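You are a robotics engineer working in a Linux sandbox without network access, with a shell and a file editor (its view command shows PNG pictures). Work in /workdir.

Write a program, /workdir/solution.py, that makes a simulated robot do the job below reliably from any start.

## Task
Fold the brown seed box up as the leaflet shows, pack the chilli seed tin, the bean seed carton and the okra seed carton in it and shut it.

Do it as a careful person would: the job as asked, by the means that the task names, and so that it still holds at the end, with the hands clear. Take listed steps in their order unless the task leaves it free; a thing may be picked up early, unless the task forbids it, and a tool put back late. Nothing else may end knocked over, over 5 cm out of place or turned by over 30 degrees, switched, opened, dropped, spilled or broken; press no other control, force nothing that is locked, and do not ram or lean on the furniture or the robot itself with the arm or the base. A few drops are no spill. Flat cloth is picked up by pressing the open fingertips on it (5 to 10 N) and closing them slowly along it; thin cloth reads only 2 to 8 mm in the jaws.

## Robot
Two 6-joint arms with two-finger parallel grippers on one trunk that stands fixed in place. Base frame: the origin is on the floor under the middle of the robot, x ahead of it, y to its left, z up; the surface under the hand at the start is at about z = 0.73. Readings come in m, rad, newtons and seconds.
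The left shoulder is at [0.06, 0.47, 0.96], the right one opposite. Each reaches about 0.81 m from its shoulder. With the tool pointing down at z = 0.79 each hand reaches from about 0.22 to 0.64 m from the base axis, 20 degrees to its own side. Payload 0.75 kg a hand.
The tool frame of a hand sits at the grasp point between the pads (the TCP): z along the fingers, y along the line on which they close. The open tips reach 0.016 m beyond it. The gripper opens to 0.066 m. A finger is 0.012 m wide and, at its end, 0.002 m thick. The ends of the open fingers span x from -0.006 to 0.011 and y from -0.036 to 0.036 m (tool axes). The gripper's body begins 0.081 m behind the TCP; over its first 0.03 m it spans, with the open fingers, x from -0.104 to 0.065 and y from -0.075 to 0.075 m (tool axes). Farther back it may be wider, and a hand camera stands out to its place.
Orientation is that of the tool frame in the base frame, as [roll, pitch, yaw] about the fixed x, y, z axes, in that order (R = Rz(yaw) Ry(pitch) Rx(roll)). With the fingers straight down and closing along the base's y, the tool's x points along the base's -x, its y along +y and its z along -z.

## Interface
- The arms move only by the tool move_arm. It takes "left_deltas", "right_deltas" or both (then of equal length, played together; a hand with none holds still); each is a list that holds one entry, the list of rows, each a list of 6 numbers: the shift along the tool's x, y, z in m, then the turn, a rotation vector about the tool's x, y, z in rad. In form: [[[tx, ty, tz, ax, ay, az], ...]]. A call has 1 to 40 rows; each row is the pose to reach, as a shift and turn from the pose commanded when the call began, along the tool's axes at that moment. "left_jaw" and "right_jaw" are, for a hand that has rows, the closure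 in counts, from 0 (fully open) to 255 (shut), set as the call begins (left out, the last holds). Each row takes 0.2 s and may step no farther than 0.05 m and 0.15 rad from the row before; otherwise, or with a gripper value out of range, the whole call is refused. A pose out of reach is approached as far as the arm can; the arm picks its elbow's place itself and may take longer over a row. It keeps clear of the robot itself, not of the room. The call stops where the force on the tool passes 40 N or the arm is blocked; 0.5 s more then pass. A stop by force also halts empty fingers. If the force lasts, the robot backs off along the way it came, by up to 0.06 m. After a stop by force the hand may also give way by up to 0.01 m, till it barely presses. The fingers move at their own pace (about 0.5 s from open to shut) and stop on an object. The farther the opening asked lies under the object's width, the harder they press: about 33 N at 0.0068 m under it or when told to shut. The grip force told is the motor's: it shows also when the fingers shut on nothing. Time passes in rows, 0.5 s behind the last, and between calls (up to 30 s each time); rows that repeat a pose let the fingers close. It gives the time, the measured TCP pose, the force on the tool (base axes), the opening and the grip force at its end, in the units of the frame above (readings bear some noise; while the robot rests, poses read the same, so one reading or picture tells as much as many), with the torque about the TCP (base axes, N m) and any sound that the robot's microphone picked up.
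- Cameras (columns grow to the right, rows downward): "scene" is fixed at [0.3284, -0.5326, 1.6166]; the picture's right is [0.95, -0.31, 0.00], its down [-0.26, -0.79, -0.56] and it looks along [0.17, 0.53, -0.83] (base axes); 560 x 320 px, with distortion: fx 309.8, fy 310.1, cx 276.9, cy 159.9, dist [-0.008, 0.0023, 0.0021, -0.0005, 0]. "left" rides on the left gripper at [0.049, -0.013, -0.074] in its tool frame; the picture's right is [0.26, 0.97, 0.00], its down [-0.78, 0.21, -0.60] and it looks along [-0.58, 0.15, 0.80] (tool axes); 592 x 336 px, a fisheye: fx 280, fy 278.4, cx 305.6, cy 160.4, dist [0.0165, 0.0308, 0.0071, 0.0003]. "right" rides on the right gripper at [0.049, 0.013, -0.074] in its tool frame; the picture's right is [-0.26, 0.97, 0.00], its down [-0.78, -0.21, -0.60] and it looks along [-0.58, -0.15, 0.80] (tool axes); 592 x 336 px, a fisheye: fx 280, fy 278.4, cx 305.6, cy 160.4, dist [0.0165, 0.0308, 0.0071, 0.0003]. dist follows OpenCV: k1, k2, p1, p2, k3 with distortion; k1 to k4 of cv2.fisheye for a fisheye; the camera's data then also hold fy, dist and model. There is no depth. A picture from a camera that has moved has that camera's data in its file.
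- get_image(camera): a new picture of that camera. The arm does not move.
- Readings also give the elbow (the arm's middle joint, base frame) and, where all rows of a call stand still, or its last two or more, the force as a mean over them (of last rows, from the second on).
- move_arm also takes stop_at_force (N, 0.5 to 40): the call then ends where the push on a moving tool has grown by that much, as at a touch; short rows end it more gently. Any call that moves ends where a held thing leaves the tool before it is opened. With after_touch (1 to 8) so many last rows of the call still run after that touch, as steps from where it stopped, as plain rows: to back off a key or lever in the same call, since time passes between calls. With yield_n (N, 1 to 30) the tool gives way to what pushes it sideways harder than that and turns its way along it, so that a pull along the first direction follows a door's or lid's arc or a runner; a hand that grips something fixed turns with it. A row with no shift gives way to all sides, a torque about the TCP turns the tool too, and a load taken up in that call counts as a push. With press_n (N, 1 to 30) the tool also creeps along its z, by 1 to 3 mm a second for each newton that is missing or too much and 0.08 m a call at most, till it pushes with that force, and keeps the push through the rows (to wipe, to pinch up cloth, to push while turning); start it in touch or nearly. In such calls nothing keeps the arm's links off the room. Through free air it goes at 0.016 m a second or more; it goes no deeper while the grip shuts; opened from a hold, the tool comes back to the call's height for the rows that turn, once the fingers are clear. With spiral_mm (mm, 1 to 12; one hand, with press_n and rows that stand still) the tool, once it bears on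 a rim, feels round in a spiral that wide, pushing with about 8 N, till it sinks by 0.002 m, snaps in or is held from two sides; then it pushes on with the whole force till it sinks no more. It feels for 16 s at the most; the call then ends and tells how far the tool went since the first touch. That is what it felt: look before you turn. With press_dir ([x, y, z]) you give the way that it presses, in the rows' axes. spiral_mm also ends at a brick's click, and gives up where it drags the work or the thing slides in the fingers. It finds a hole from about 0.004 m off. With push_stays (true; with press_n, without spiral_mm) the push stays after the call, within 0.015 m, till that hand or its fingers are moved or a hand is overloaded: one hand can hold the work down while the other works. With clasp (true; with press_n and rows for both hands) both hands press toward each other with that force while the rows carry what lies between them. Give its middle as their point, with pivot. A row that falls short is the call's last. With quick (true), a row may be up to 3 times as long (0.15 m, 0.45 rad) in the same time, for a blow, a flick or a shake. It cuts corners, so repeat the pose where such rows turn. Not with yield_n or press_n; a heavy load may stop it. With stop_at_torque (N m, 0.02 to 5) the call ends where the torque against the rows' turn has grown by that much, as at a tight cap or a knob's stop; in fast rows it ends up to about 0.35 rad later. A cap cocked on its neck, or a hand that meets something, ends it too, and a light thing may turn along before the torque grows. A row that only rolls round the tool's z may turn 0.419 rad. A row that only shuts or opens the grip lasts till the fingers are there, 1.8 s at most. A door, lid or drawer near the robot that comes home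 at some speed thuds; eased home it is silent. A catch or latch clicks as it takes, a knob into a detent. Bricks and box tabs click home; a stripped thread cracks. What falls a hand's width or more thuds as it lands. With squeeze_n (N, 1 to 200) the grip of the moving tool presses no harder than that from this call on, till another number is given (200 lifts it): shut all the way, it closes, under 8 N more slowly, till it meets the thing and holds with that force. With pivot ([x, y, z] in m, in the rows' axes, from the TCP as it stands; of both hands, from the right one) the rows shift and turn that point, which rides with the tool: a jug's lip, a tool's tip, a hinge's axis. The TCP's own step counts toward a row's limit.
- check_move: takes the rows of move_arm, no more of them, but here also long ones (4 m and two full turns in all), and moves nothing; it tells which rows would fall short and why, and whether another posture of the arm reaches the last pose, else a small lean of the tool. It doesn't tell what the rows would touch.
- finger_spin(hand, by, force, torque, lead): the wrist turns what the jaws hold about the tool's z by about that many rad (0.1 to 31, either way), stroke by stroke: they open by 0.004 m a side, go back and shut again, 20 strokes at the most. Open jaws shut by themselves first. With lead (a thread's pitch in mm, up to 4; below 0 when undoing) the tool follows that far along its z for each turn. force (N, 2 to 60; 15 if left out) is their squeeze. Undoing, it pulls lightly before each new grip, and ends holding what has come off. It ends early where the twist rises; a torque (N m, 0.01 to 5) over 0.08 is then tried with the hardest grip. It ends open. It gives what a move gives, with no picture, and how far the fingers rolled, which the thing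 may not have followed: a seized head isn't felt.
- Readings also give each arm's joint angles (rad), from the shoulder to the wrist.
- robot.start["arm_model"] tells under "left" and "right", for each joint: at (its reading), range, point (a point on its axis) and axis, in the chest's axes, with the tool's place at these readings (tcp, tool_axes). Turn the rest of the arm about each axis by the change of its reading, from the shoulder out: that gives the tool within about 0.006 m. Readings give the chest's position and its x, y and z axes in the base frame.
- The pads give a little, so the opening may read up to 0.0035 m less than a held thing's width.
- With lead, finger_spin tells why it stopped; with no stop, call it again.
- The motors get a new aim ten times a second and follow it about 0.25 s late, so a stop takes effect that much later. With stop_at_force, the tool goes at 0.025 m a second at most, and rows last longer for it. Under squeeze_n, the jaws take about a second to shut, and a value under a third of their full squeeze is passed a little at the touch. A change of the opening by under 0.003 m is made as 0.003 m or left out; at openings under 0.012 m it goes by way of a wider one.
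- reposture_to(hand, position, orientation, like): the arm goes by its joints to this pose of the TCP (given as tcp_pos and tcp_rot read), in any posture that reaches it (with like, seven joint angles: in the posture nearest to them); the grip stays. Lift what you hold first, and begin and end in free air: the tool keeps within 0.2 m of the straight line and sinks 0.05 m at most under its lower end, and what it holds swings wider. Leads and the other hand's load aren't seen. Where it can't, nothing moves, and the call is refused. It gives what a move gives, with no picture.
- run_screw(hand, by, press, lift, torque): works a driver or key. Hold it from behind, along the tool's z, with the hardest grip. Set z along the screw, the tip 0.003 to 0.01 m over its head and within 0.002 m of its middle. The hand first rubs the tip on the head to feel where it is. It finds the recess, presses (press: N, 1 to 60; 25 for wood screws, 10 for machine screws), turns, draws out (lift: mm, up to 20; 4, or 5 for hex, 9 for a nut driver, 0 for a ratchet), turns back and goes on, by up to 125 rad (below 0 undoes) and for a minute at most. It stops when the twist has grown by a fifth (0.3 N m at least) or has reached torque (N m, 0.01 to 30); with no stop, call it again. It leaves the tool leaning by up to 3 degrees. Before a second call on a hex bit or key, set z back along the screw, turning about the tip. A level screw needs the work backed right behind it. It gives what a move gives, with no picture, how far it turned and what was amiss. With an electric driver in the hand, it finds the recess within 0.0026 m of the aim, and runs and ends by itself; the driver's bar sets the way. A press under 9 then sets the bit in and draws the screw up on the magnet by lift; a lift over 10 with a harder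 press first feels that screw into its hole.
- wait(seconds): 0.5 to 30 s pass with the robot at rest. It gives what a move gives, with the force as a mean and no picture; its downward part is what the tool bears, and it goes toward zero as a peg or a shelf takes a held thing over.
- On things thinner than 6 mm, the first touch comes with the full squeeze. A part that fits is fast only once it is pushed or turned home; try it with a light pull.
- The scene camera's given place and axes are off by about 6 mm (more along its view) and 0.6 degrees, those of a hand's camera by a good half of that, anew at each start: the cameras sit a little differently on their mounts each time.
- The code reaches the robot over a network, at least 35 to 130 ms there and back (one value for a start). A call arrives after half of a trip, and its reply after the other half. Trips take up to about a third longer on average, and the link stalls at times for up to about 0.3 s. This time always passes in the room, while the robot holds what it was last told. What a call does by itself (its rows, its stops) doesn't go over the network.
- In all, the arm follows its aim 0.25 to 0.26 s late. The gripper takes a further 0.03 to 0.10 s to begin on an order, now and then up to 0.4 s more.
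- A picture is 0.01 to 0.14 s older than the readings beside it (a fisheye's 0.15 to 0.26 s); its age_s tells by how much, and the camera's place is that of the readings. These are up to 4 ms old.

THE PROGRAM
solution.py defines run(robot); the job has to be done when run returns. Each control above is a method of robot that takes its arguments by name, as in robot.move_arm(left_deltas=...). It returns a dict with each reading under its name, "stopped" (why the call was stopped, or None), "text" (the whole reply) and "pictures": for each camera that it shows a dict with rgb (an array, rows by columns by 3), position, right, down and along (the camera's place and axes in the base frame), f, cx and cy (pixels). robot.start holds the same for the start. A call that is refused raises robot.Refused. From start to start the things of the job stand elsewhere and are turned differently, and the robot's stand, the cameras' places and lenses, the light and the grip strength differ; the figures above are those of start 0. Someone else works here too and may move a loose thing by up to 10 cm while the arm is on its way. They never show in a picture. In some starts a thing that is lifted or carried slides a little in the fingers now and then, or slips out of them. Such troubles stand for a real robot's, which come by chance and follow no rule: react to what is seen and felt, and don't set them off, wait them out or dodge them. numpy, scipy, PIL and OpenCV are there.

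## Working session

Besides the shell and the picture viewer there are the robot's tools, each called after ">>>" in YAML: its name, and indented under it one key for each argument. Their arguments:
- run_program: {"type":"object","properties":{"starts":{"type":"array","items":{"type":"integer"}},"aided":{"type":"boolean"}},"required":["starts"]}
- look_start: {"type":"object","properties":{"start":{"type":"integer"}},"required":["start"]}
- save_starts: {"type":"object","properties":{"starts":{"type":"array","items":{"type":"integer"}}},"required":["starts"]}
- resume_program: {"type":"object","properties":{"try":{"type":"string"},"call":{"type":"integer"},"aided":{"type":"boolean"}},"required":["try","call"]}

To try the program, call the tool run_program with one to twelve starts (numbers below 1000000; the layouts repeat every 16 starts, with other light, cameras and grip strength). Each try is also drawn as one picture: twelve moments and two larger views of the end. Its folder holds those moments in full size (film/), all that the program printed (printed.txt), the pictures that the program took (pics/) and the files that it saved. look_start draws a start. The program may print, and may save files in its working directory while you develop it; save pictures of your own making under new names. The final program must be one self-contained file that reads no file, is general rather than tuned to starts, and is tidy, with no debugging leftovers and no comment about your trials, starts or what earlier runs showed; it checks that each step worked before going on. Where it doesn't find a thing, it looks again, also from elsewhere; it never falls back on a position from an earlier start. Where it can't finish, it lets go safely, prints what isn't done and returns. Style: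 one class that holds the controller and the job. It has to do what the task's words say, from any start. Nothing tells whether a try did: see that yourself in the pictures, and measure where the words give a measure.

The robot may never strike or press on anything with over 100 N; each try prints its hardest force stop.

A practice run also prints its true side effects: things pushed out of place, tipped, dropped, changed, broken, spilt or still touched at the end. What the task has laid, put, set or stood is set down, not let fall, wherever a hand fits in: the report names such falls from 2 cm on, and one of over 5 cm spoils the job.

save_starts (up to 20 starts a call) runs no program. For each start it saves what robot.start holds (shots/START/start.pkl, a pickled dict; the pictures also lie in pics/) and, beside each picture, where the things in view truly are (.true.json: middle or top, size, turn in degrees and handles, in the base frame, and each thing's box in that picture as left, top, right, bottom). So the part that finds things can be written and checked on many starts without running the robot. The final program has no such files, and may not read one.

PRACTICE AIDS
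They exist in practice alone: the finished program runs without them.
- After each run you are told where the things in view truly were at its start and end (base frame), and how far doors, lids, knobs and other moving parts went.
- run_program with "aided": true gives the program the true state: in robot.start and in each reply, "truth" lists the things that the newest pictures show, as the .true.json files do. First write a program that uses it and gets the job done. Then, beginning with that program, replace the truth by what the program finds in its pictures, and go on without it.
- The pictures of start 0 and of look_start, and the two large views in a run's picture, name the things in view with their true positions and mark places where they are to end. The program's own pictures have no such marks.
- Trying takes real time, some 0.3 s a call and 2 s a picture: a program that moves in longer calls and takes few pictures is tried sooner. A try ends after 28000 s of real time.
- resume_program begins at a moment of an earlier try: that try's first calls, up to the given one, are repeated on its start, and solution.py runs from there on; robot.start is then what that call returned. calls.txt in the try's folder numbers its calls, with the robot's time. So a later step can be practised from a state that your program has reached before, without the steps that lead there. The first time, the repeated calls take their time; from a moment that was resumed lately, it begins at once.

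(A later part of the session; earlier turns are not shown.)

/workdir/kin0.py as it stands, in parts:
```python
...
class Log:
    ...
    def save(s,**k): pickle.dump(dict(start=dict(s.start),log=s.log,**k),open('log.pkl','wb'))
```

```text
truly, at the start (base frame, m): brown seed box middle [0.408, 0.04, 0.731], turned -168.0 degrees; chilli seed tin middle [0.451, 0.321, 0.74], turned -93.0 degrees; brown seed box inside top [0.409, 0.038, 0.733], turned -168.0 degrees; bean seed carton middle [0.419, -0.319, 0.74], turned -98.0 degrees; okra seed carton middle [0.512, -0.312, 0.74], turned -92.0 degrees; brown seed box front wall middle [0.389, 0.134, 0.731], turned to -0.0 degrees (shut 90.0, open 0.0); brown seed box right front ear middle [0.276, 0.112, 0.731], turned to -0.0 degrees (shut 90.0, open 0.0); brown seed box wall top middle [0.384, 0.16, 0.731], turned to -0.0 degrees (shut 90.0, open 0.0); brown seed box inner wall middle [0.378, 0.187, 0.731], turned to 0.0 degrees (shut 90.0, open 0.0); brown seed box right side middle [0.295, 0.016, 0.731], turned to 0.0 degrees (shut 90.0, open 0.0); brown seed box left front ear middle [0.502, 0.158, 0.731], turned to -0.0 degrees (shut 90.0, open 0.0); brown seed box left side middle [0.522, 0.063, 0.731], turned to 0.0 degrees (shut 90.0, open 0.0); brown seed box right back ear middle [0.314, -0.077, 0.731], turned to 0.0 degrees (shut 90.0, open 0.0); brown seed box back wall middle [0.428, -0.054, 0.731], turned to -0.0 degrees (shut 90.0, open 0.0); brown seed box right lid wing middle [0.343, -0.167, 0.731], turned to 0.0 degrees (shut 90.0, open 0.0); brown seed box lid middle [0.446, -0.143, 0.731], turned to -0.0 degrees (shut 90.0, open 0.0)
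truly, at the end (base frame, m): brown seed box wall top middle [0.389, 0.146, 0.78], turned to 78.2 degrees (shut 90.0, open 0.0); brown seed box back wall middle [0.385, 0.004, 0.756], turned to 87.5 degrees (shut 90.0, open 0.0); brown seed box front wall middle [0.39, 0.149, 0.756], turned to 89.5 degrees (shut 90.0, open 0.0); brown seed box inner wall middle [0.389, 0.142, 0.757], turned to 100.7 degrees (shut 90.0, open 0.0); brown seed box lid flap middle [0.389, 0.137, 0.754], turned to 84.9 degrees (shut 90.0, open 0.0); brown seed box lid middle [0.387, 0.07, 0.777], turned to 94.8 degrees (shut 90.0, open 0.0); brown seed box left side middle [0.479, 0.074, 0.756], turned to 89.8 degrees (shut 90.0, open 0.0); brown seed box right side middle [0.296, 0.08, 0.756], turned to 89.7 degrees (shut 90.0, open 0.0)
truly, parts that move: brown seed box front wall turns from 90 (shut) to 0 (open) degrees: -0 at the start, -0 to 90.1 on the way, 89.5 at the end; brown seed box right front ear turns from 90 (shut) to 0 (open) degrees: -0 at the start, -34.1 to 147.9 on the way, 89.6 at the end; brown seed box wall top turns from 90 (shut) to 0 (open) degrees: -0 at the start, -0 to 95.5 on the way, 78.2 at the end; brown seed box inner wall turns from 90 (shut) to 0 (open) degrees: 0 at the start, 0 to 109.9 on the way, 100.7 at the end; brown seed box right side turns from 90 (shut) to 0 (open) degrees: 0 at the start, 0 to 149.7 on the way, 89.7 at the end; brown seed box left front ear turns from 90 (shut) to 0 (open) degrees: -0 at the start, -31 to 148.2 on the way, 89.6 at the end; brown seed box left side turns from 90 (shut) to 0 (open) degrees: 0 at the start, 0 to 149 on the way, 89.8 at the end; brown seed box right back ear turns from 90 (shut) to 0 (open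) degrees: 0 at the start, -34.6 to 147 on the way, 89.4 at the end
Letting go, as the chilli seed tin is not in the fingers.
The box is folded, packed and shut.

start 30004: the program ran to its end; ended at 1036 s after 412 calls; force stops 0; side effects: none; picture: runs/096_start30004/film.png
truly, at the start (base frame, m): brown seed box middle [0.349, 0.119, 0.731], turned 150.0 degrees; chilli seed tin middle [0.421, 0.348, 0.74], turned -75.0 degrees; brown seed box inside top [0.348, 0.118, 0.733], turned 150.0 degrees; bean seed carton middle [0.338, -0.237, 0.74], turned -112.0 degrees; okra seed carton middle [0.461, -0.278, 0.74], turned -84.0 degrees; brown seed box lid middle [0.256, -0.041, 0.731], turned to -0.0 degrees (shut 90.0, open 0.0); brown seed box left lid wing middle [0.345, -0.097, 0.731], turned to 0.0 degrees (shut 90.0, open 0.0); brown seed box lid flap middle [0.212, -0.116, 0.731], turned to -0.0 degrees (shut 90.0, open 0.0); brown seed box right side middle [0.249, 0.178, 0.731], turned to 0.0 degrees (shut 90.0, open 0.0); brown seed box front wall middle [0.398, 0.202, 0.731], turned to -0.0 degrees (shut 90.0, open 0.0); brown seed box right front ear middle [0.299, 0.262, 0.731], turned to -0.0 degrees (shut 90.0, open 0.0); brown seed box back wall middle [0.301, 0.037, 0.731], turned to -0.0 degrees (shut 90.0, open 0.0); brown seed box wall top middle [0.411, 0.226, 0.731], turned to -0.0 degrees (shut 90.0, open 0.0); brown seed box left back ear middle [0.401, -0.021, 0.731], turned to 0.0 degrees (shut 90.0, open 0.0); brown seed box inner wall middle [0.425, 0.249, 0.731], turned to -0.0 degrees (shut 90.0, open 0.0); brown seed box right back ear middle [0.202, 0.095, 0.731], turned to 0.0 degrees (shut 90.0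, open 0.0)
truly, at the end (base frame, m): brown seed box wall top middle [0.4, 0.149, 0.78], turned to 79.8 degrees (shut 90.0, open 0.0); brown seed box back wall middle [0.396, 0.007, 0.756], turned to 87.5 degrees (shut 90.0, open 0.0); brown seed box front wall middle [0.4, 0.152, 0.756], turned to 89.5 degrees (shut 90.0, open 0.0); brown seed box inner wall middle [0.4, 0.145, 0.757], turned to 99.2 degrees (shut 90.0, open 0.0); brown seed box lid flap middle [0.4, 0.14, 0.756], turned to 85.7 degrees (shut 90.0, open 0.0); brown seed box lid middle [0.398, 0.073, 0.778], turned to 94.0 degrees (shut 90.0, open 0.0); brown seed box left side middle [0.49, 0.078, 0.756], turned to 89.7 degrees (shut 90.0, open 0.0); brown seed box right side middle [0.307, 0.083, 0.756], turned to 89.8 degrees (shut 90.0, open 0.0); box leaflet middle [0.834, 0.214, 0.867], turned -107.0 degrees
truly, parts that move: brown seed box lid turns from 90 (shut) to 0 (open) degrees: -0 at the start, -0 to 94 on the way, 94 at the end; brown seed box left lid wing turns from 90 (shut) to 0 (open) degrees: 0 at the start, 0 to 166.9 on the way, 95.4 at the end; brown seed box lid flap turns from 90 (shut) to 0 (open) degrees: -0 at the start, -0 to 110.6 on the way, 85.7 at the end; brown seed box right side turns from 90 (shut) to 0 (open) degrees: 0 at the start, 0 to 151.2 on the way, 89.8 at the end; brown seed box front wall turns from 90 (shut) to 0 (open) degrees: -0 at the start, -0 to 90.2 on the way, 89.5 at the end; brown seed box right front ear turns from 90 (shut) to 0 (open) degrees: -0 at the start, -40.3 to 148.5 on the way, 89.6 at the end; brown seed box back wall turns from 90 (shut) to 0 (open) degrees: -0 at the start, -2.7 to 90.5 on the way, 87.5 at the end;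 brown seed box wall top turns from 90 (shut) to 0 (open) degrees: -0 at the start, -0 to 97 on the way, 79.8 at the end
The box is folded, packed and shut.

start 31002: the program ran to its end; ended at 1022 s after 411 calls; force stops 0; side effects: none; picture: runs/096_start31002/film.png
truly, at the start (base frame, m): brown seed box middle [0.445, 0.115, 0.731], turned 171.0 degrees; chilli seed tin middle [0.392, 0.349, 0.74], turned -96.0 degrees; brown seed box inside top [0.445, 0.113, 0.733], turned 171.0 degrees; bean seed carton middle [0.367, -0.229, 0.74], turned -99.0 degrees; okra seed carton middle [0.464, -0.248, 0.74], turned -125.0 degrees; brown seed box lid middle [0.414, -0.069, 0.731], turned to -0.0 degrees (shut 90.0, open 0.0); brown seed box lid flap middle [0.4, -0.154, 0.731], turned to -0.0 degrees (shut 90.0, open 0.0); brown seed box right front ear middle [0.347, 0.23, 0.731], turned to -0.0 degrees (shut 90.0, open 0.0); brown seed box right side middle [0.331, 0.134, 0.731], turned to 0.0 degrees (shut 90.0, open 0.0); brown seed box front wall middle [0.461, 0.209, 0.731], turned to -0.0 degrees (shut 90.0, open 0.0); brown seed box right lid wing middle [0.31, -0.055, 0.731], turned to 0.0 degrees (shut 90.0, open 0.0); brown seed box wall top middle [0.465, 0.236, 0.731], turned to -0.0 degrees (shut 90.0, open 0.0); brown seed box left lid wing middle [0.518, -0.089, 0.731], turned to 0.0 degrees (shut 90.0, open 0.0); brown seed box inner wall middle [0.47, 0.263, 0.731], turned to 0.0 degrees (shut 90.0, open 0.0); brown seed box back wall middle [0.429, 0.02, 0.731], turned to -0.0 degrees (shut 90.0, open 0.0); brown seed box right back ear middle [0.315, 0.04, 0.731], turned to 0.0 degrees (shut 90.0, open 0.0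)
truly, at the end (base frame, m): brown seed box wall top middle [0.394, 0.148, 0.78], turned to 78.3 degrees (shut 90.0, open 0.0); brown seed box back wall middle [0.39, 0.007, 0.756], turned to 87.5 degrees (shut 90.0, open 0.0); brown seed box front wall middle [0.394, 0.151, 0.756], turned to 89.5 degrees (shut 90.0, open 0.0); brown seed box inner wall middle [0.394, 0.144, 0.757], turned to 100.7 degrees (shut 90.0, open 0.0); brown seed box lid flap middle [0.394, 0.14, 0.757], turned to 85.8 degrees (shut 90.0, open 0.0); brown seed box lid middle [0.392, 0.072, 0.778], turned to 93.9 degrees (shut 90.0, open 0.0); brown seed box left side middle [0.483, 0.077, 0.756], turned to 89.7 degrees (shut 90.0, open 0.0); brown seed box right side middle [0.3, 0.082, 0.756], turned to 89.8 degrees (shut 90.0, open 0.0); box leaflet middle [0.821, 0.116, 0.867], turned -77.0 degrees
truly, parts that move: brown seed box lid turns from 90 (shut) to 0 (open) degrees: -0 at the start, -0 to 93.9 on the way, 93.9 at the end; brown seed box lid flap turns from 90 (shut) to 0 (open) degrees: -0 at the start, -0 to 110.8 on the way, 85.8 at the end; brown seed box right front ear turns from 90 (shut) to 0 (open) degrees: -0 at the start, -42.5 to 148.6 on the way, 89.6 at the end; brown seed box right side turns from 90 (shut) to 0 (open) degrees: 0 at the start, 0 to 151.7 on the way, 89.8 at the end; brown seed box front wall turns from 90 (shut) to 0 (open) degrees: -0 at the start, -0 to 90.3 on the way, 89.5 at the end; brown seed box right lid wing turns from 90 (shut) to 0 (open) degrees: 0 at the start, 0 to 165.2 on the way, 93 at the end; brown seed box wall top turns from 90 (shut) to 0 (open) degrees: -0 at the start, -0 to 96.3 on the way, 78.3 at the end; brown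 seed box left lid wing turns from 90 (shut) to 0 (open) degrees: 0 at the start, 0 to 166.5 on the way, 94.9 at the end
The box is folded, packed and shut.

start 32001: the program ran to its end; ended at 1026 s after 401 calls; force stops 0; side effects: none; picture: runs/096_start32001/film.png
truly, at the start (base frame, m): brown seed box middle [0.47, 0.056, 0.731], turned 157.0 degrees; chilli seed tin middle [0.421, 0.32, 0.74], turned -94.0 degrees; brown seed box inside top [0.469, 0.054, 0.733], turned 157.0 degrees; bean seed carton middle [0.408, -0.302, 0.74], turned -116.0 degrees; okra seed carton middle [0.503, -0.27, 0.74], turned -87.0 degrees; brown seed box lid flap middle [0.363, -0.195, 0.731], turned to -0.0 degrees (shut 90.0, open 0.0); brown seed box right lid wing middle [0.299, -0.077, 0.731], turned to 0.0 degrees (shut 90.0, open 0.0); brown seed box lid middle [0.397, -0.115, 0.731], turned to -0.0 degrees (shut 90.0, open 0.0); brown seed box right side middle [0.363, 0.101, 0.731], turned to 0.0 degrees (shut 90.0, open 0.0); brown seed box right front ear middle [0.401, 0.191, 0.731], turned to -0.0 degrees (shut 90.0, open 0.0); brown seed box right back ear middle [0.326, 0.014, 0.731], turned to 0.0 degrees (shut 90.0, open 0.0); brown seed box back wall middle [0.432, -0.032, 0.731], turned to -0.0 degrees (shut 90.0, open 0.0); brown seed box left lid wing middle [0.492, -0.159, 0.731], turned to 0.0 degrees (shut 90.0, open 0.0); brown seed box front wall middle [0.507, 0.144, 0.731], turned to -0.0 degrees (shut 90.0, open 0.0); brown seed box wall top middle [0.518, 0.169, 0.731], turned to -0.0 degrees (shut 90.0, open 0.0); brown seed box inner wall middle [0.528, 0.194, 0.731], turned to 0.0 degrees (shut 90.0, open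 0.0)
truly, at the end (base frame, m): brown seed box wall top middle [0.391, 0.15, 0.78], turned to 81.2 degrees (shut 90.0, open 0.0); brown seed box back wall middle [0.388, 0.009, 0.756], turned to 87.5 degrees (shut 90.0, open 0.0); brown seed box front wall middle [0.391, 0.154, 0.756], turned to 89.5 degrees (shut 90.0, open 0.0); brown seed box inner wall middle [0.391, 0.147, 0.757], turned to 97.9 degrees (shut 90.0, open 0.0); brown seed box lid flap middle [0.391, 0.142, 0.756], turned to 85.6 degrees (shut 90.0, open 0.0); brown seed box lid middle [0.389, 0.075, 0.778], turned to 94.1 degrees (shut 90.0, open 0.0); brown seed box left side middle [0.481, 0.08, 0.756], turned to 90.0 degrees (shut 90.0, open 0.0); brown seed box right side middle [0.298, 0.084, 0.756], turned to 89.8 degrees (shut 90.0, open 0.0)
truly, parts that move: brown seed box lid flap turns from 90 (shut) to 0 (open) degrees: -0 at the start, -0 to 116.1 on the way, 85.6 at the end; brown seed box right lid wing turns from 90 (shut) to 0 (open) degrees: 0 at the start, 0 to 167.9 on the way, 96.6 at the end; brown seed box lid turns from 90 (shut) to 0 (open) degrees: -0 at the start, -0.1 to 94.1 on the way, 94.1 at the end; brown seed box right side turns from 90 (shut) to 0 (open) degrees: 0 at the start, 0 to 148.3 on the way, 89.8 at the end; brown seed box right front ear turns from 90 (shut) to 0 (open) degrees: -0 at the start, -27.9 to 148.3 on the way, 89.6 at the end; brown seed box right back ear turns from 90 (shut) to 0 (open) degrees: 0 at the start, -28.3 to 147 on the way, 89.4 at the end; brown seed box back wall turns from 90 (shut) to 0 (open) degrees: -0 at the start, -2.7 to 90.5 on the way, 87.5 at the end; brown seed box left lid wing turns from 90 (shut) to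 0 (open) degrees: 0 at the start, 0 to 165.7 on the way, 95.3 at the end
The box is folded, packed and shut.

start 33003: the program ran to its end; ended at 1034 s after 404 calls; force stops 0; side effects: none; picture: runs/096_start33003/film.png
truly, at the start (base frame, m): brown seed box middle [0.39, 0.075, 0.731], turned -42.0 degrees; chilli seed tin middle [0.386, 0.357, 0.74], turned -93.0 degrees; brown seed box inside top [0.391, 0.077, 0.733], turned -42.0 degrees; bean seed carton middle [0.342, -0.286, 0.74], turned -85.0 degrees; okra seed carton middle [0.464, -0.242, 0.74], turned -129.0 degrees; brown seed box left back ear middle [0.367, 0.223, 0.731], turned to 0.0 degrees (shut 90.0, open 0.0); brown seed box left side middle [0.304, 0.152, 0.731], turned to 0.0 degrees (shut 90.0, open 0.0); brown seed box back wall middle [0.454, 0.147, 0.731], turned to -0.0 degrees (shut 90.0, open 0.0); brown seed box left lid wing middle [0.438, 0.286, 0.731], turned to 0.0 degrees (shut 90.0, open 0.0); brown seed box right front ear middle [0.411, -0.074, 0.731], turned to -0.0 degrees (shut 90.0, open 0.0); brown seed box inner wall middle [0.29, -0.036, 0.731], turned to 0.0 degrees (shut 90.0, open 0.0); brown seed box wall top middle [0.308, -0.016, 0.731], turned to -0.0 degrees (shut 90.0, open 0.0); brown seed box lid middle [0.514, 0.214, 0.731], turned to -0.0 degrees (shut 90.0, open 0.0); brown seed box front wall middle [0.326, 0.004, 0.731], turned to -0.0 degrees (shut 90.0, open 0.0); brown seed box left front ear middle [0.239, 0.08, 0.731], turned to -0.0 degrees (shut 90.0, open 0.0); brown seed box right side middle [0.476, -0.002, 0.731], turned to 0.0 degrees (shut 90.0, open 0.0)
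truly, at the end (base frame, m): brown seed box wall top middle [0.399, 0.148, 0.78], turned to 82.8 degrees (shut 90.0, open 0.0); brown seed box front wall middle [0.399, 0.151, 0.756], turned to 89.4 degrees (shut 90.0, open 0.0); brown seed box inner wall middle [0.399, 0.144, 0.757], turned to 96.3 degrees (shut 90.0, open 0.0); brown seed box back wall middle [0.397, 0.007, 0.756], turned to 87.5 degrees (shut 90.0, open 0.0); brown seed box lid flap middle [0.398, 0.14, 0.755], turned to 85.3 degrees (shut 90.0, open 0.0); brown seed box lid middle [0.398, 0.072, 0.777], turned to 94.5 degrees (shut 90.0, open 0.0); brown seed box left side middle [0.489, 0.078, 0.756], turned to 89.8 degrees (shut 90.0, open 0.0); brown seed box right side middle [0.306, 0.08, 0.756], turned to 89.6 degrees (shut 90.0, open 0.0); box leaflet middle [0.818, 0.196, 0.867], turned -89.0 degrees
truly, parts that move: brown seed box left back ear turns from 90 (shut) to 0 (open) degrees: 0 at the start, -34.9 to 146.7 on the way, 89.4 at the end; brown seed box left side turns from 90 (shut) to 0 (open) degrees: 0 at the start, 0 to 149.8 on the way, 89.8 at the end; brown seed box back wall turns from 90 (shut) to 0 (open) degrees: -0 at the start, -3.6 to 90.5 on the way, 87.5 at the end; brown seed box left lid wing turns from 90 (shut) to 0 (open) degrees: 0 at the start, 0 to 167.9 on the way, 96.2 at the end; brown seed box right front ear turns from 90 (shut) to 0 (open) degrees: -0 at the start, -31.2 to 148.2 on the way, 89.6 at the end; brown seed box inner wall turns from 90 (shut) to 0 (open) degrees: 0 at the start, 0 to 109.4 on the way, 96.3 at the end; brown seed box wall top turns from 90 (shut) to 0 (open) degrees: -0 at the start, -0 to 96.8 on the way, 82.8 at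 the end; brown seed box lid turns from 90 (shut) to 0 (open) degrees: -0 at the start, -0 to 94.5 on the way, 94.5 at the end
The box is folded, packed and shut.

start 34012: the program ran to its end; ended at 1022 s after 406 calls; force stops 0; side effects: none; picture: runs/096_start34012/film.png
truly, at the start (base frame, m): brown seed box middle [0.419, 0.026, 0.731], turned -164.0 degrees; chilli seed tin middle [0.462, 0.335, 0.74], turned -90.0 degrees; brown seed box inside top [0.419, 0.024, 0.733], turned -164.0 degrees; bean seed carton middle [0.406, -0.325, 0.74], turned -103.0 degrees; okra seed carton middle [0.496, -0.334, 0.74], turned -91.0 degrees; brown seed box right back ear middle [0.334, -0.097, 0.731], turned to 0.0 degrees (shut 90.0, open 0.0); brown seed box right lid wing middle [0.37, -0.185, 0.731], turned to 0.0 degrees (shut 90.0, open 0.0); brown seed box right front ear middle [0.281, 0.088, 0.731], turned to -0.0 degrees (shut 90.0, open 0.0); brown seed box right side middle [0.308, -0.006, 0.731], turned to 0.0 degrees (shut 90.0, open 0.0); brown seed box lid middle [0.47, -0.153, 0.731], turned to -0.0 degrees (shut 90.0, open 0.0); brown seed box back wall middle [0.445, -0.066, 0.731], turned to -0.0 degrees (shut 90.0, open 0.0); brown seed box front wall middle [0.393, 0.118, 0.731], turned to -0.0 degrees (shut 90.0, open 0.0); brown seed box wall top middle [0.385, 0.145, 0.731], turned to -0.0 degrees (shut 90.0, open 0.0); brown seed box inner wall middle [0.378, 0.17, 0.731], turned to 0.0 degrees (shut 90.0, open 0.0); brown seed box lid flap middle [0.493, -0.236, 0.731], turned to -0.0 degrees (shut 90.0, open 0.0); brown seed box left lid wing middle [0.572, -0.127, 0.731], turned to 0.0 degrees (shut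 90.0, open 0.0)
truly, at the end (base frame, m): brown seed box wall top middle [0.389, 0.15, 0.78], turned to 79.4 degrees (shut 90.0, open 0.0); brown seed box back wall middle [0.386, 0.009, 0.756], turned to 87.5 degrees (shut 90.0, open 0.0); brown seed box front wall middle [0.389, 0.153, 0.756], turned to 89.5 degrees (shut 90.0, open 0.0); brown seed box inner wall middle [0.389, 0.146, 0.757], turned to 99.6 degrees (shut 90.0, open 0.0); brown seed box lid flap middle [0.389, 0.141, 0.756], turned to 85.6 degrees (shut 90.0, open 0.0); brown seed box lid middle [0.388, 0.074, 0.778], turned to 94.0 degrees (shut 90.0, open 0.0); brown seed box left side middle [0.479, 0.079, 0.756], turned to 89.8 degrees (shut 90.0, open 0.0); brown seed box right side middle [0.296, 0.083, 0.756], turned to 89.8 degrees (shut 90.0, open 0.0)
truly, parts that move: brown seed box right back ear turns from 90 (shut) to 0 (open) degrees: 0 at the start, -38.6 to 147.3 on the way, 89.4 at the end; brown seed box right lid wing turns from 90 (shut) to 0 (open) degrees: 0 at the start, 0 to 168.6 on the way, 97.1 at the end; brown seed box right front ear turns from 90 (shut) to 0 (open) degrees: -0 at the start, -38 to 148.4 on the way, 89.6 at the end; brown seed box right side turns from 90 (shut) to 0 (open) degrees: 0 at the start, 0 to 150.6 on the way, 89.8 at the end; brown seed box lid turns from 90 (shut) to 0 (open) degrees: -0 at the start, -0 to 94 on the way, 94 at the end; brown seed box back wall turns from 90 (shut) to 0 (open) degrees: -0 at the start, -2.7 to 90.5 on the way, 87.5 at the end; brown seed box front wall turns from 90 (shut) to 0 (open) degrees: -0 at the start, -0 to 90.3 on the way, 89.5 at the end; brown seed box wall top turns from 90 (shut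) to 0 (open) degrees: -0 at the start, -0 to 96.8 on the way, 79.4 at the end
The box is folded, packed and shut.

start 35008: the program ran to its end; ended at 1066 s after 411 calls; force stops 0; side effects: none; picture: runs/096_start35008/film.png
truly, at the start (base frame, m): brown seed box middle [0.479, 0.034, 0.731], turned 168.0 degrees; chilli seed tin middle [0.459, 0.316, 0.74], turned -100.0 degrees; brown seed box inside top [0.479, 0.033, 0.733], turned 168.0 degrees; bean seed carton middle [0.403, -0.334, 0.74], turned -70.0 degrees; okra seed carton middle [0.498, -0.309, 0.74], turned -76.0 degrees; brown seed box lid flap middle [0.422, -0.232, 0.731], turned to -0.0 degrees (shut 90.0, open 0.0); brown seed box right lid wing middle [0.337, -0.128, 0.731], turned to 0.0 degrees (shut 90.0, open 0.0); brown seed box lid middle [0.44, -0.148, 0.731], turned to -0.0 degrees (shut 90.0, open 0.0); brown seed box right back ear middle [0.346, -0.034, 0.731], turned to 0.0 degrees (shut 90.0, open 0.0); brown seed box back wall middle [0.459, -0.059, 0.731], turned to -0.0 degrees (shut 90.0, open 0.0); brown seed box right side middle [0.366, 0.059, 0.731], turned to 0.0 degrees (shut 90.0, open 0.0); brown seed box left lid wing middle [0.542, -0.173, 0.731], turned to 0.0 degrees (shut 90.0, open 0.0); brown seed box right front ear middle [0.387, 0.154, 0.731], turned to -0.0 degrees (shut 90.0, open 0.0); brown seed box front wall middle [0.499, 0.128, 0.731], turned to -0.0 degrees (shut 90.0, open 0.0); brown seed box left back ear middle [0.572, -0.083, 0.731], turned to 0.0 degrees (shut 90.0, open 0.0); brown seed box wall top middle [0.505, 0.155, 0.731], turned to -0.0 degrees (shut 90.0, open 0.0)
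truly, at the end (base frame, m): brown seed box wall top middle [0.398, 0.15, 0.78], turned to 81.1 degrees (shut 90.0, open 0.0); brown seed box back wall middle [0.394, 0.008, 0.756], turned to 87.5 degrees (shut 90.0, open 0.0); brown seed box front wall middle [0.398, 0.153, 0.756], turned to 89.5 degrees (shut 90.0, open 0.0); brown seed box inner wall middle [0.398, 0.146, 0.757], turned to 98.0 degrees (shut 90.0, open 0.0); brown seed box lid flap middle [0.398, 0.141, 0.757], turned to 85.8 degrees (shut 90.0, open 0.0); brown seed box lid middle [0.396, 0.074, 0.778], turned to 93.9 degrees (shut 90.0, open 0.0); brown seed box right side middle [0.304, 0.084, 0.756], turned to 89.8 degrees (shut 90.0, open 0.0); brown seed box left side middle [0.487, 0.078, 0.756], turned to 89.9 degrees (shut 90.0, open 0.0)
truly, parts that move: brown seed box lid flap turns from 90 (shut) to 0 (open) degrees: -0 at the start, -0 to 116.5 on the way, 85.8 at the end; brown seed box right lid wing turns from 90 (shut) to 0 (open) degrees: 0 at the start, 0 to 170.6 on the way, 98.2 at the end; brown seed box lid turns from 90 (shut) to 0 (open) degrees: -0 at the start, -0 to 93.9 on the way, 93.9 at the end; brown seed box right back ear turns from 90 (shut) to 0 (open) degrees: 0 at the start, -35 to 147.4 on the way, 89.4 at the end; brown seed box back wall turns from 90 (shut) to 0 (open) degrees: -0 at the start, -2.7 to 90.5 on the way, 87.5 at the end; brown seed box right side turns from 90 (shut) to 0 (open) degrees: 0 at the start, 0 to 149.8 on the way, 89.8 at the end; brown seed box left lid wing turns from 90 (shut) to 0 (open) degrees: 0 at the start, 0 to 166 on the way, 95.5 at the end; brown seed box right front ear turns from 90 (shut) to 0 (open) degrees: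 -0 at the start, -34.5 to 148.6 on the way, 89.6 at the end
The box is folded, packed and shut.

start 36003: the program ran to its end; ended at 1028 s after 404 calls; force stops 0; side effects: none; picture: runs/096_start36003/film.png
truly, at the start (base frame, m): brown seed box middle [0.348, 0.059, 0.731], turned -46.0 degrees; chilli seed tin middle [0.336, 0.298, 0.74], turned -112.0 degrees; brown seed box inside top [0.349, 0.06, 0.733], turned -46.0 degrees; bean seed carton middle [0.29, -0.266, 0.74], turned -103.0 degrees; okra seed carton middle [0.384, -0.312, 0.74], turned -104.0 degrees; brown seed box right front ear middle [0.358, -0.092, 0.731], turned to -0.0 degrees (shut 90.0, open 0.0); brown seed box right side middle [0.428, -0.024, 0.731], turned to 0.0 degrees (shut 90.0, open 0.0); brown seed box inner wall middle [0.24, -0.045, 0.731], turned to 0.0 degrees (shut 90.0, open 0.0); brown seed box wall top middle [0.259, -0.027, 0.731], turned to -0.0 degrees (shut 90.0, open 0.0); brown seed box front wall middle [0.279, -0.008, 0.731], turned to -0.0 degrees (shut 90.0, open 0.0); brown seed box left side middle [0.267, 0.142, 0.731], turned to 0.0 degrees (shut 90.0, open 0.0); brown seed box back wall middle [0.416, 0.126, 0.731], turned to -0.0 degrees (shut 90.0, open 0.0); brown seed box left back ear middle [0.336, 0.208, 0.731], turned to 0.0 degrees (shut 90.0, open 0.0); brown seed box left front ear middle [0.197, 0.074, 0.731], turned to -0.0 degrees (shut 90.0, open 0.0); brown seed box right back ear middle [0.496, 0.042, 0.731], turned to 0.0 degrees (shut 90.0, open 0.0); brown seed box lid middle [0.481, 0.189, 0.731], turned to -0.0 degrees (shut 90.0, open 0.0)
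truly, at the end (base frame, m): brown seed box wall top middle [0.398, 0.149, 0.78], turned to 82.0 degrees (shut 90.0, open 0.0); brown seed box front wall middle [0.398, 0.152, 0.756], turned to 89.4 degrees (shut 90.0, open 0.0); brown seed box inner wall middle [0.398, 0.145, 0.757], turned to 97.1 degrees (shut 90.0, open 0.0); brown seed box back wall middle [0.396, 0.007, 0.756], turned to 87.5 degrees (shut 90.0, open 0.0); brown seed box lid flap middle [0.398, 0.14, 0.756], turned to 85.4 degrees (shut 90.0, open 0.0); brown seed box lid middle [0.397, 0.073, 0.777], turned to 94.3 degrees (shut 90.0, open 0.0); brown seed box right lid wing middle [0.313, 0.076, 0.759], turned to 97.6 degrees (shut 90.0, open 0.0); brown seed box left side middle [0.489, 0.079, 0.756], turned to 89.9 degrees (shut 90.0, open 0.0); brown seed box right side middle [0.306, 0.081, 0.756], turned to 89.8 degrees (shut 90.0, open 0.0); box leaflet middle [0.774, -0.065, 0.867], turned -101.0 degrees
truly, parts that move: brown seed box right front ear turns from 90 (shut) to 0 (open) degrees: -0 at the start, -33.1 to 148.6 on the way, 89.6 at the end; brown seed box right side turns from 90 (shut) to 0 (open) degrees: 0 at the start, 0 to 149.5 on the way, 89.8 at the end; brown seed box inner wall turns from 90 (shut) to 0 (open) degrees: 0 at the start, 0 to 109.5 on the way, 97.1 at the end; brown seed box wall top turns from 90 (shut) to 0 (open) degrees: -0 at the start, -0 to 97 on the way, 82 at the end; brown seed box front wall turns from 90 (shut) to 0 (open) degrees: -0 at the start, -0 to 90 on the way, 89.4 at the end; brown seed box left side turns from 90 (shut) to 0 (open) degrees: 0 at the start, 0 to 148.6 on the way, 89.9 at the end; brown seed box back wall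 turns from 90 (shut) to 0 (open) degrees: -0 at the start, -2.7 to 90.5 on the way, 87.5 at the end; brown seed box left back ear turns from 90 (shut) to 0 (open) degrees: 0 at the start, -29.9 to 148.1 on the way, 89.4 at the end
The box is folded, packed and shut.

start 37005: the program ran to its end; ended at 1049 s after 414 calls; force stops 0; side effects: none; picture: runs/096_start37005/film.png
truly, at the start (base frame, m): brown seed box middle [0.378, 0.092, 0.731], turned 151.0 degrees; chilli seed tin middle [0.425, 0.348, 0.74], turned -83.0 degrees; brown seed box inside top [0.377, 0.091, 0.733], turned 151.0 degrees; bean seed carton middle [0.342, -0.252, 0.74], turned -95.0 degrees; okra seed carton middle [0.438, -0.245, 0.74], turned -99.0 degrees; brown seed box right side middle [0.276, 0.148, 0.731], turned to 0.0 degrees (shut 90.0, open 0.0); brown seed box left lid wing middle [0.38, -0.124, 0.731], turned to 0.0 degrees (shut 90.0, open 0.0); brown seed box front wall middle [0.424, 0.176, 0.731], turned to -0.0 degrees (shut 90.0, open 0.0); brown seed box lid middle [0.289, -0.071, 0.731], turned to -0.0 degrees (shut 90.0, open 0.0); brown seed box right front ear middle [0.323, 0.233, 0.731], turned to -0.0 degrees (shut 90.0, open 0.0); brown seed box wall top middle [0.437, 0.2, 0.731], turned to -0.0 degrees (shut 90.0, open 0.0); brown seed box lid flap middle [0.248, -0.147, 0.731], turned to -0.0 degrees (shut 90.0, open 0.0); brown seed box right back ear middle [0.231, 0.064, 0.731], turned to 0.0 degrees (shut 90.0, open 0.0); brown seed box back wall middle [0.332, 0.008, 0.731], turned to -0.0 degrees (shut 90.0, open 0.0); brown seed box left back ear middle [0.434, -0.047, 0.731], turned to 0.0 degrees (shut 90.0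, open 0.0); brown seed box inner wall middle [0.45, 0.224, 0.731], turned to -0.0 degrees (shut 90.0, open 0.0)
truly, at the end (base frame, m): brown seed box wall top middle [0.398, 0.141, 0.78], turned to 79.7 degrees (shut 90.0, open 0.0); brown seed box back wall middle [0.393, 0.0, 0.756], turned to 87.5 degrees (shut 90.0, open 0.0); brown seed box front wall middle [0.398, 0.145, 0.756], turned to 89.5 degrees (shut 90.0, open 0.0); brown seed box inner wall middle [0.398, 0.138, 0.757], turned to 99.3 degrees (shut 90.0, open 0.0); brown seed box lid flap middle [0.397, 0.133, 0.755], turned to 85.1 degrees (shut 90.0, open 0.0); brown seed box lid middle [0.395, 0.066, 0.777], turned to 94.7 degrees (shut 90.0, open 0.0); brown seed box right lid wing middle [0.31, 0.071, 0.759], turned to 93.7 degrees (shut 90.0, open 0.0); brown seed box left side middle [0.487, 0.07, 0.756], turned to 89.8 degrees (shut 90.0, open 0.0); brown seed box right side middle [0.304, 0.076, 0.756], turned to 89.7 degrees (shut 90.0, open 0.0)
truly, parts that move: brown seed box right side turns from 90 (shut) to 0 (open) degrees: 0 at the start, 0 to 149.5 on the way, 89.7 at the end; brown seed box left lid wing turns from 90 (shut) to 0 (open) degrees: 0 at the start, 0 to 165.4 on the way, 95 at the end; brown seed box front wall turns from 90 (shut) to 0 (open) degrees: -0 at the start, -0 to 90 on the way, 89.5 at the end; brown seed box lid turns from 90 (shut) to 0 (open) degrees: -0 at the start, -0 to 94.7 on the way, 94.7 at the end; brown seed box right front ear turns from 90 (shut) to 0 (open) degrees: -0 at the start, -33.4 to 148.2 on the way, 89.6 at the end; brown seed box wall top turns from 90 (shut) to 0 (open) degrees: -0 at the start, -0 to 96.4 on the way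, 79.7 at the end; brown seed box lid flap turns from 90 (shut) to 0 (open) degrees: -0 at the start, -0 to 110.1 on the way, 85.1 at the end; brown seed box right back ear turns from 90 (shut) to 0 (open) degrees: 0 at the start, -33.9 to 146.9 on the way, 89.4 at the end
The box is folded, packed and shut.
```

```bash
cd /workdir && ls -d runs/096_* && for d in runs/096_*; do cmp solution.py $d/solution.py && echo same; done; ls runs/096_start26008 runs/096_start26008/film; ls runs/096_start26008/pics | tail; wc -l solution.py; grep -nE "open\(|pickle|imwrite|\.save|truth" solution.py
```

```text
runs/096_start26008
runs/096_start27015
runs/096_start28006
runs/096_start29001
runs/096_start30004
runs/096_start31002
runs/096_start32001
runs/096_start33003
runs/096_start34012
runs/096_start35008
runs/096_start36003
runs/096_start37005
same
same
same
same
same
same
same
same
same
same
same
same
runs/096_start26008:
calls.txt
film
film.png
pics
printed.txt
solution.py

runs/096_start26008/film:
00_0s.png
01_47s.png
02_73s.png
03_117s.png
04_185s.png
05_234s.png
06_344s.png
07_425s.png
08_592s.png
09_822s.png
10_914s.png
11_1027s.png
425_right.json
425_right.png
433_left.json
433_left.png
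434_right.json
434_right.png
455_left.json
455_left.png
456_right.json
456_right.png
1552 solution.py
```

```bash
cd /workdir && cat > /tmp/mont.py <<'E'
import glob
from PIL import Image, ImageDraw
ds=sorted(d for d in glob.glob('runs/096_*') if not d.endswith('.png'))
for name,pick in (('end',lambda d:sorted(glob.glob(d+'/film/*.png'))[-1]),('in',lambda d:sorted(glob.glob(d+'/pics/*_left.png'))[-2])):
    M=Image.new('RGB',(3*592,4*336))
    for i,d in enumerate(ds):
        im=Image.open(pick(d)).convert('RGB').resize((592,336))
        ImageDraw.Draw(im).text((4,320),d,fill=(255,255,0))
        M.paste(im,(i%3*592,i//3*336))
    M.save(f'/tmp/m096_{name}.png')
E
python3 /tmp/mont.py
```

```text
(no output)
```

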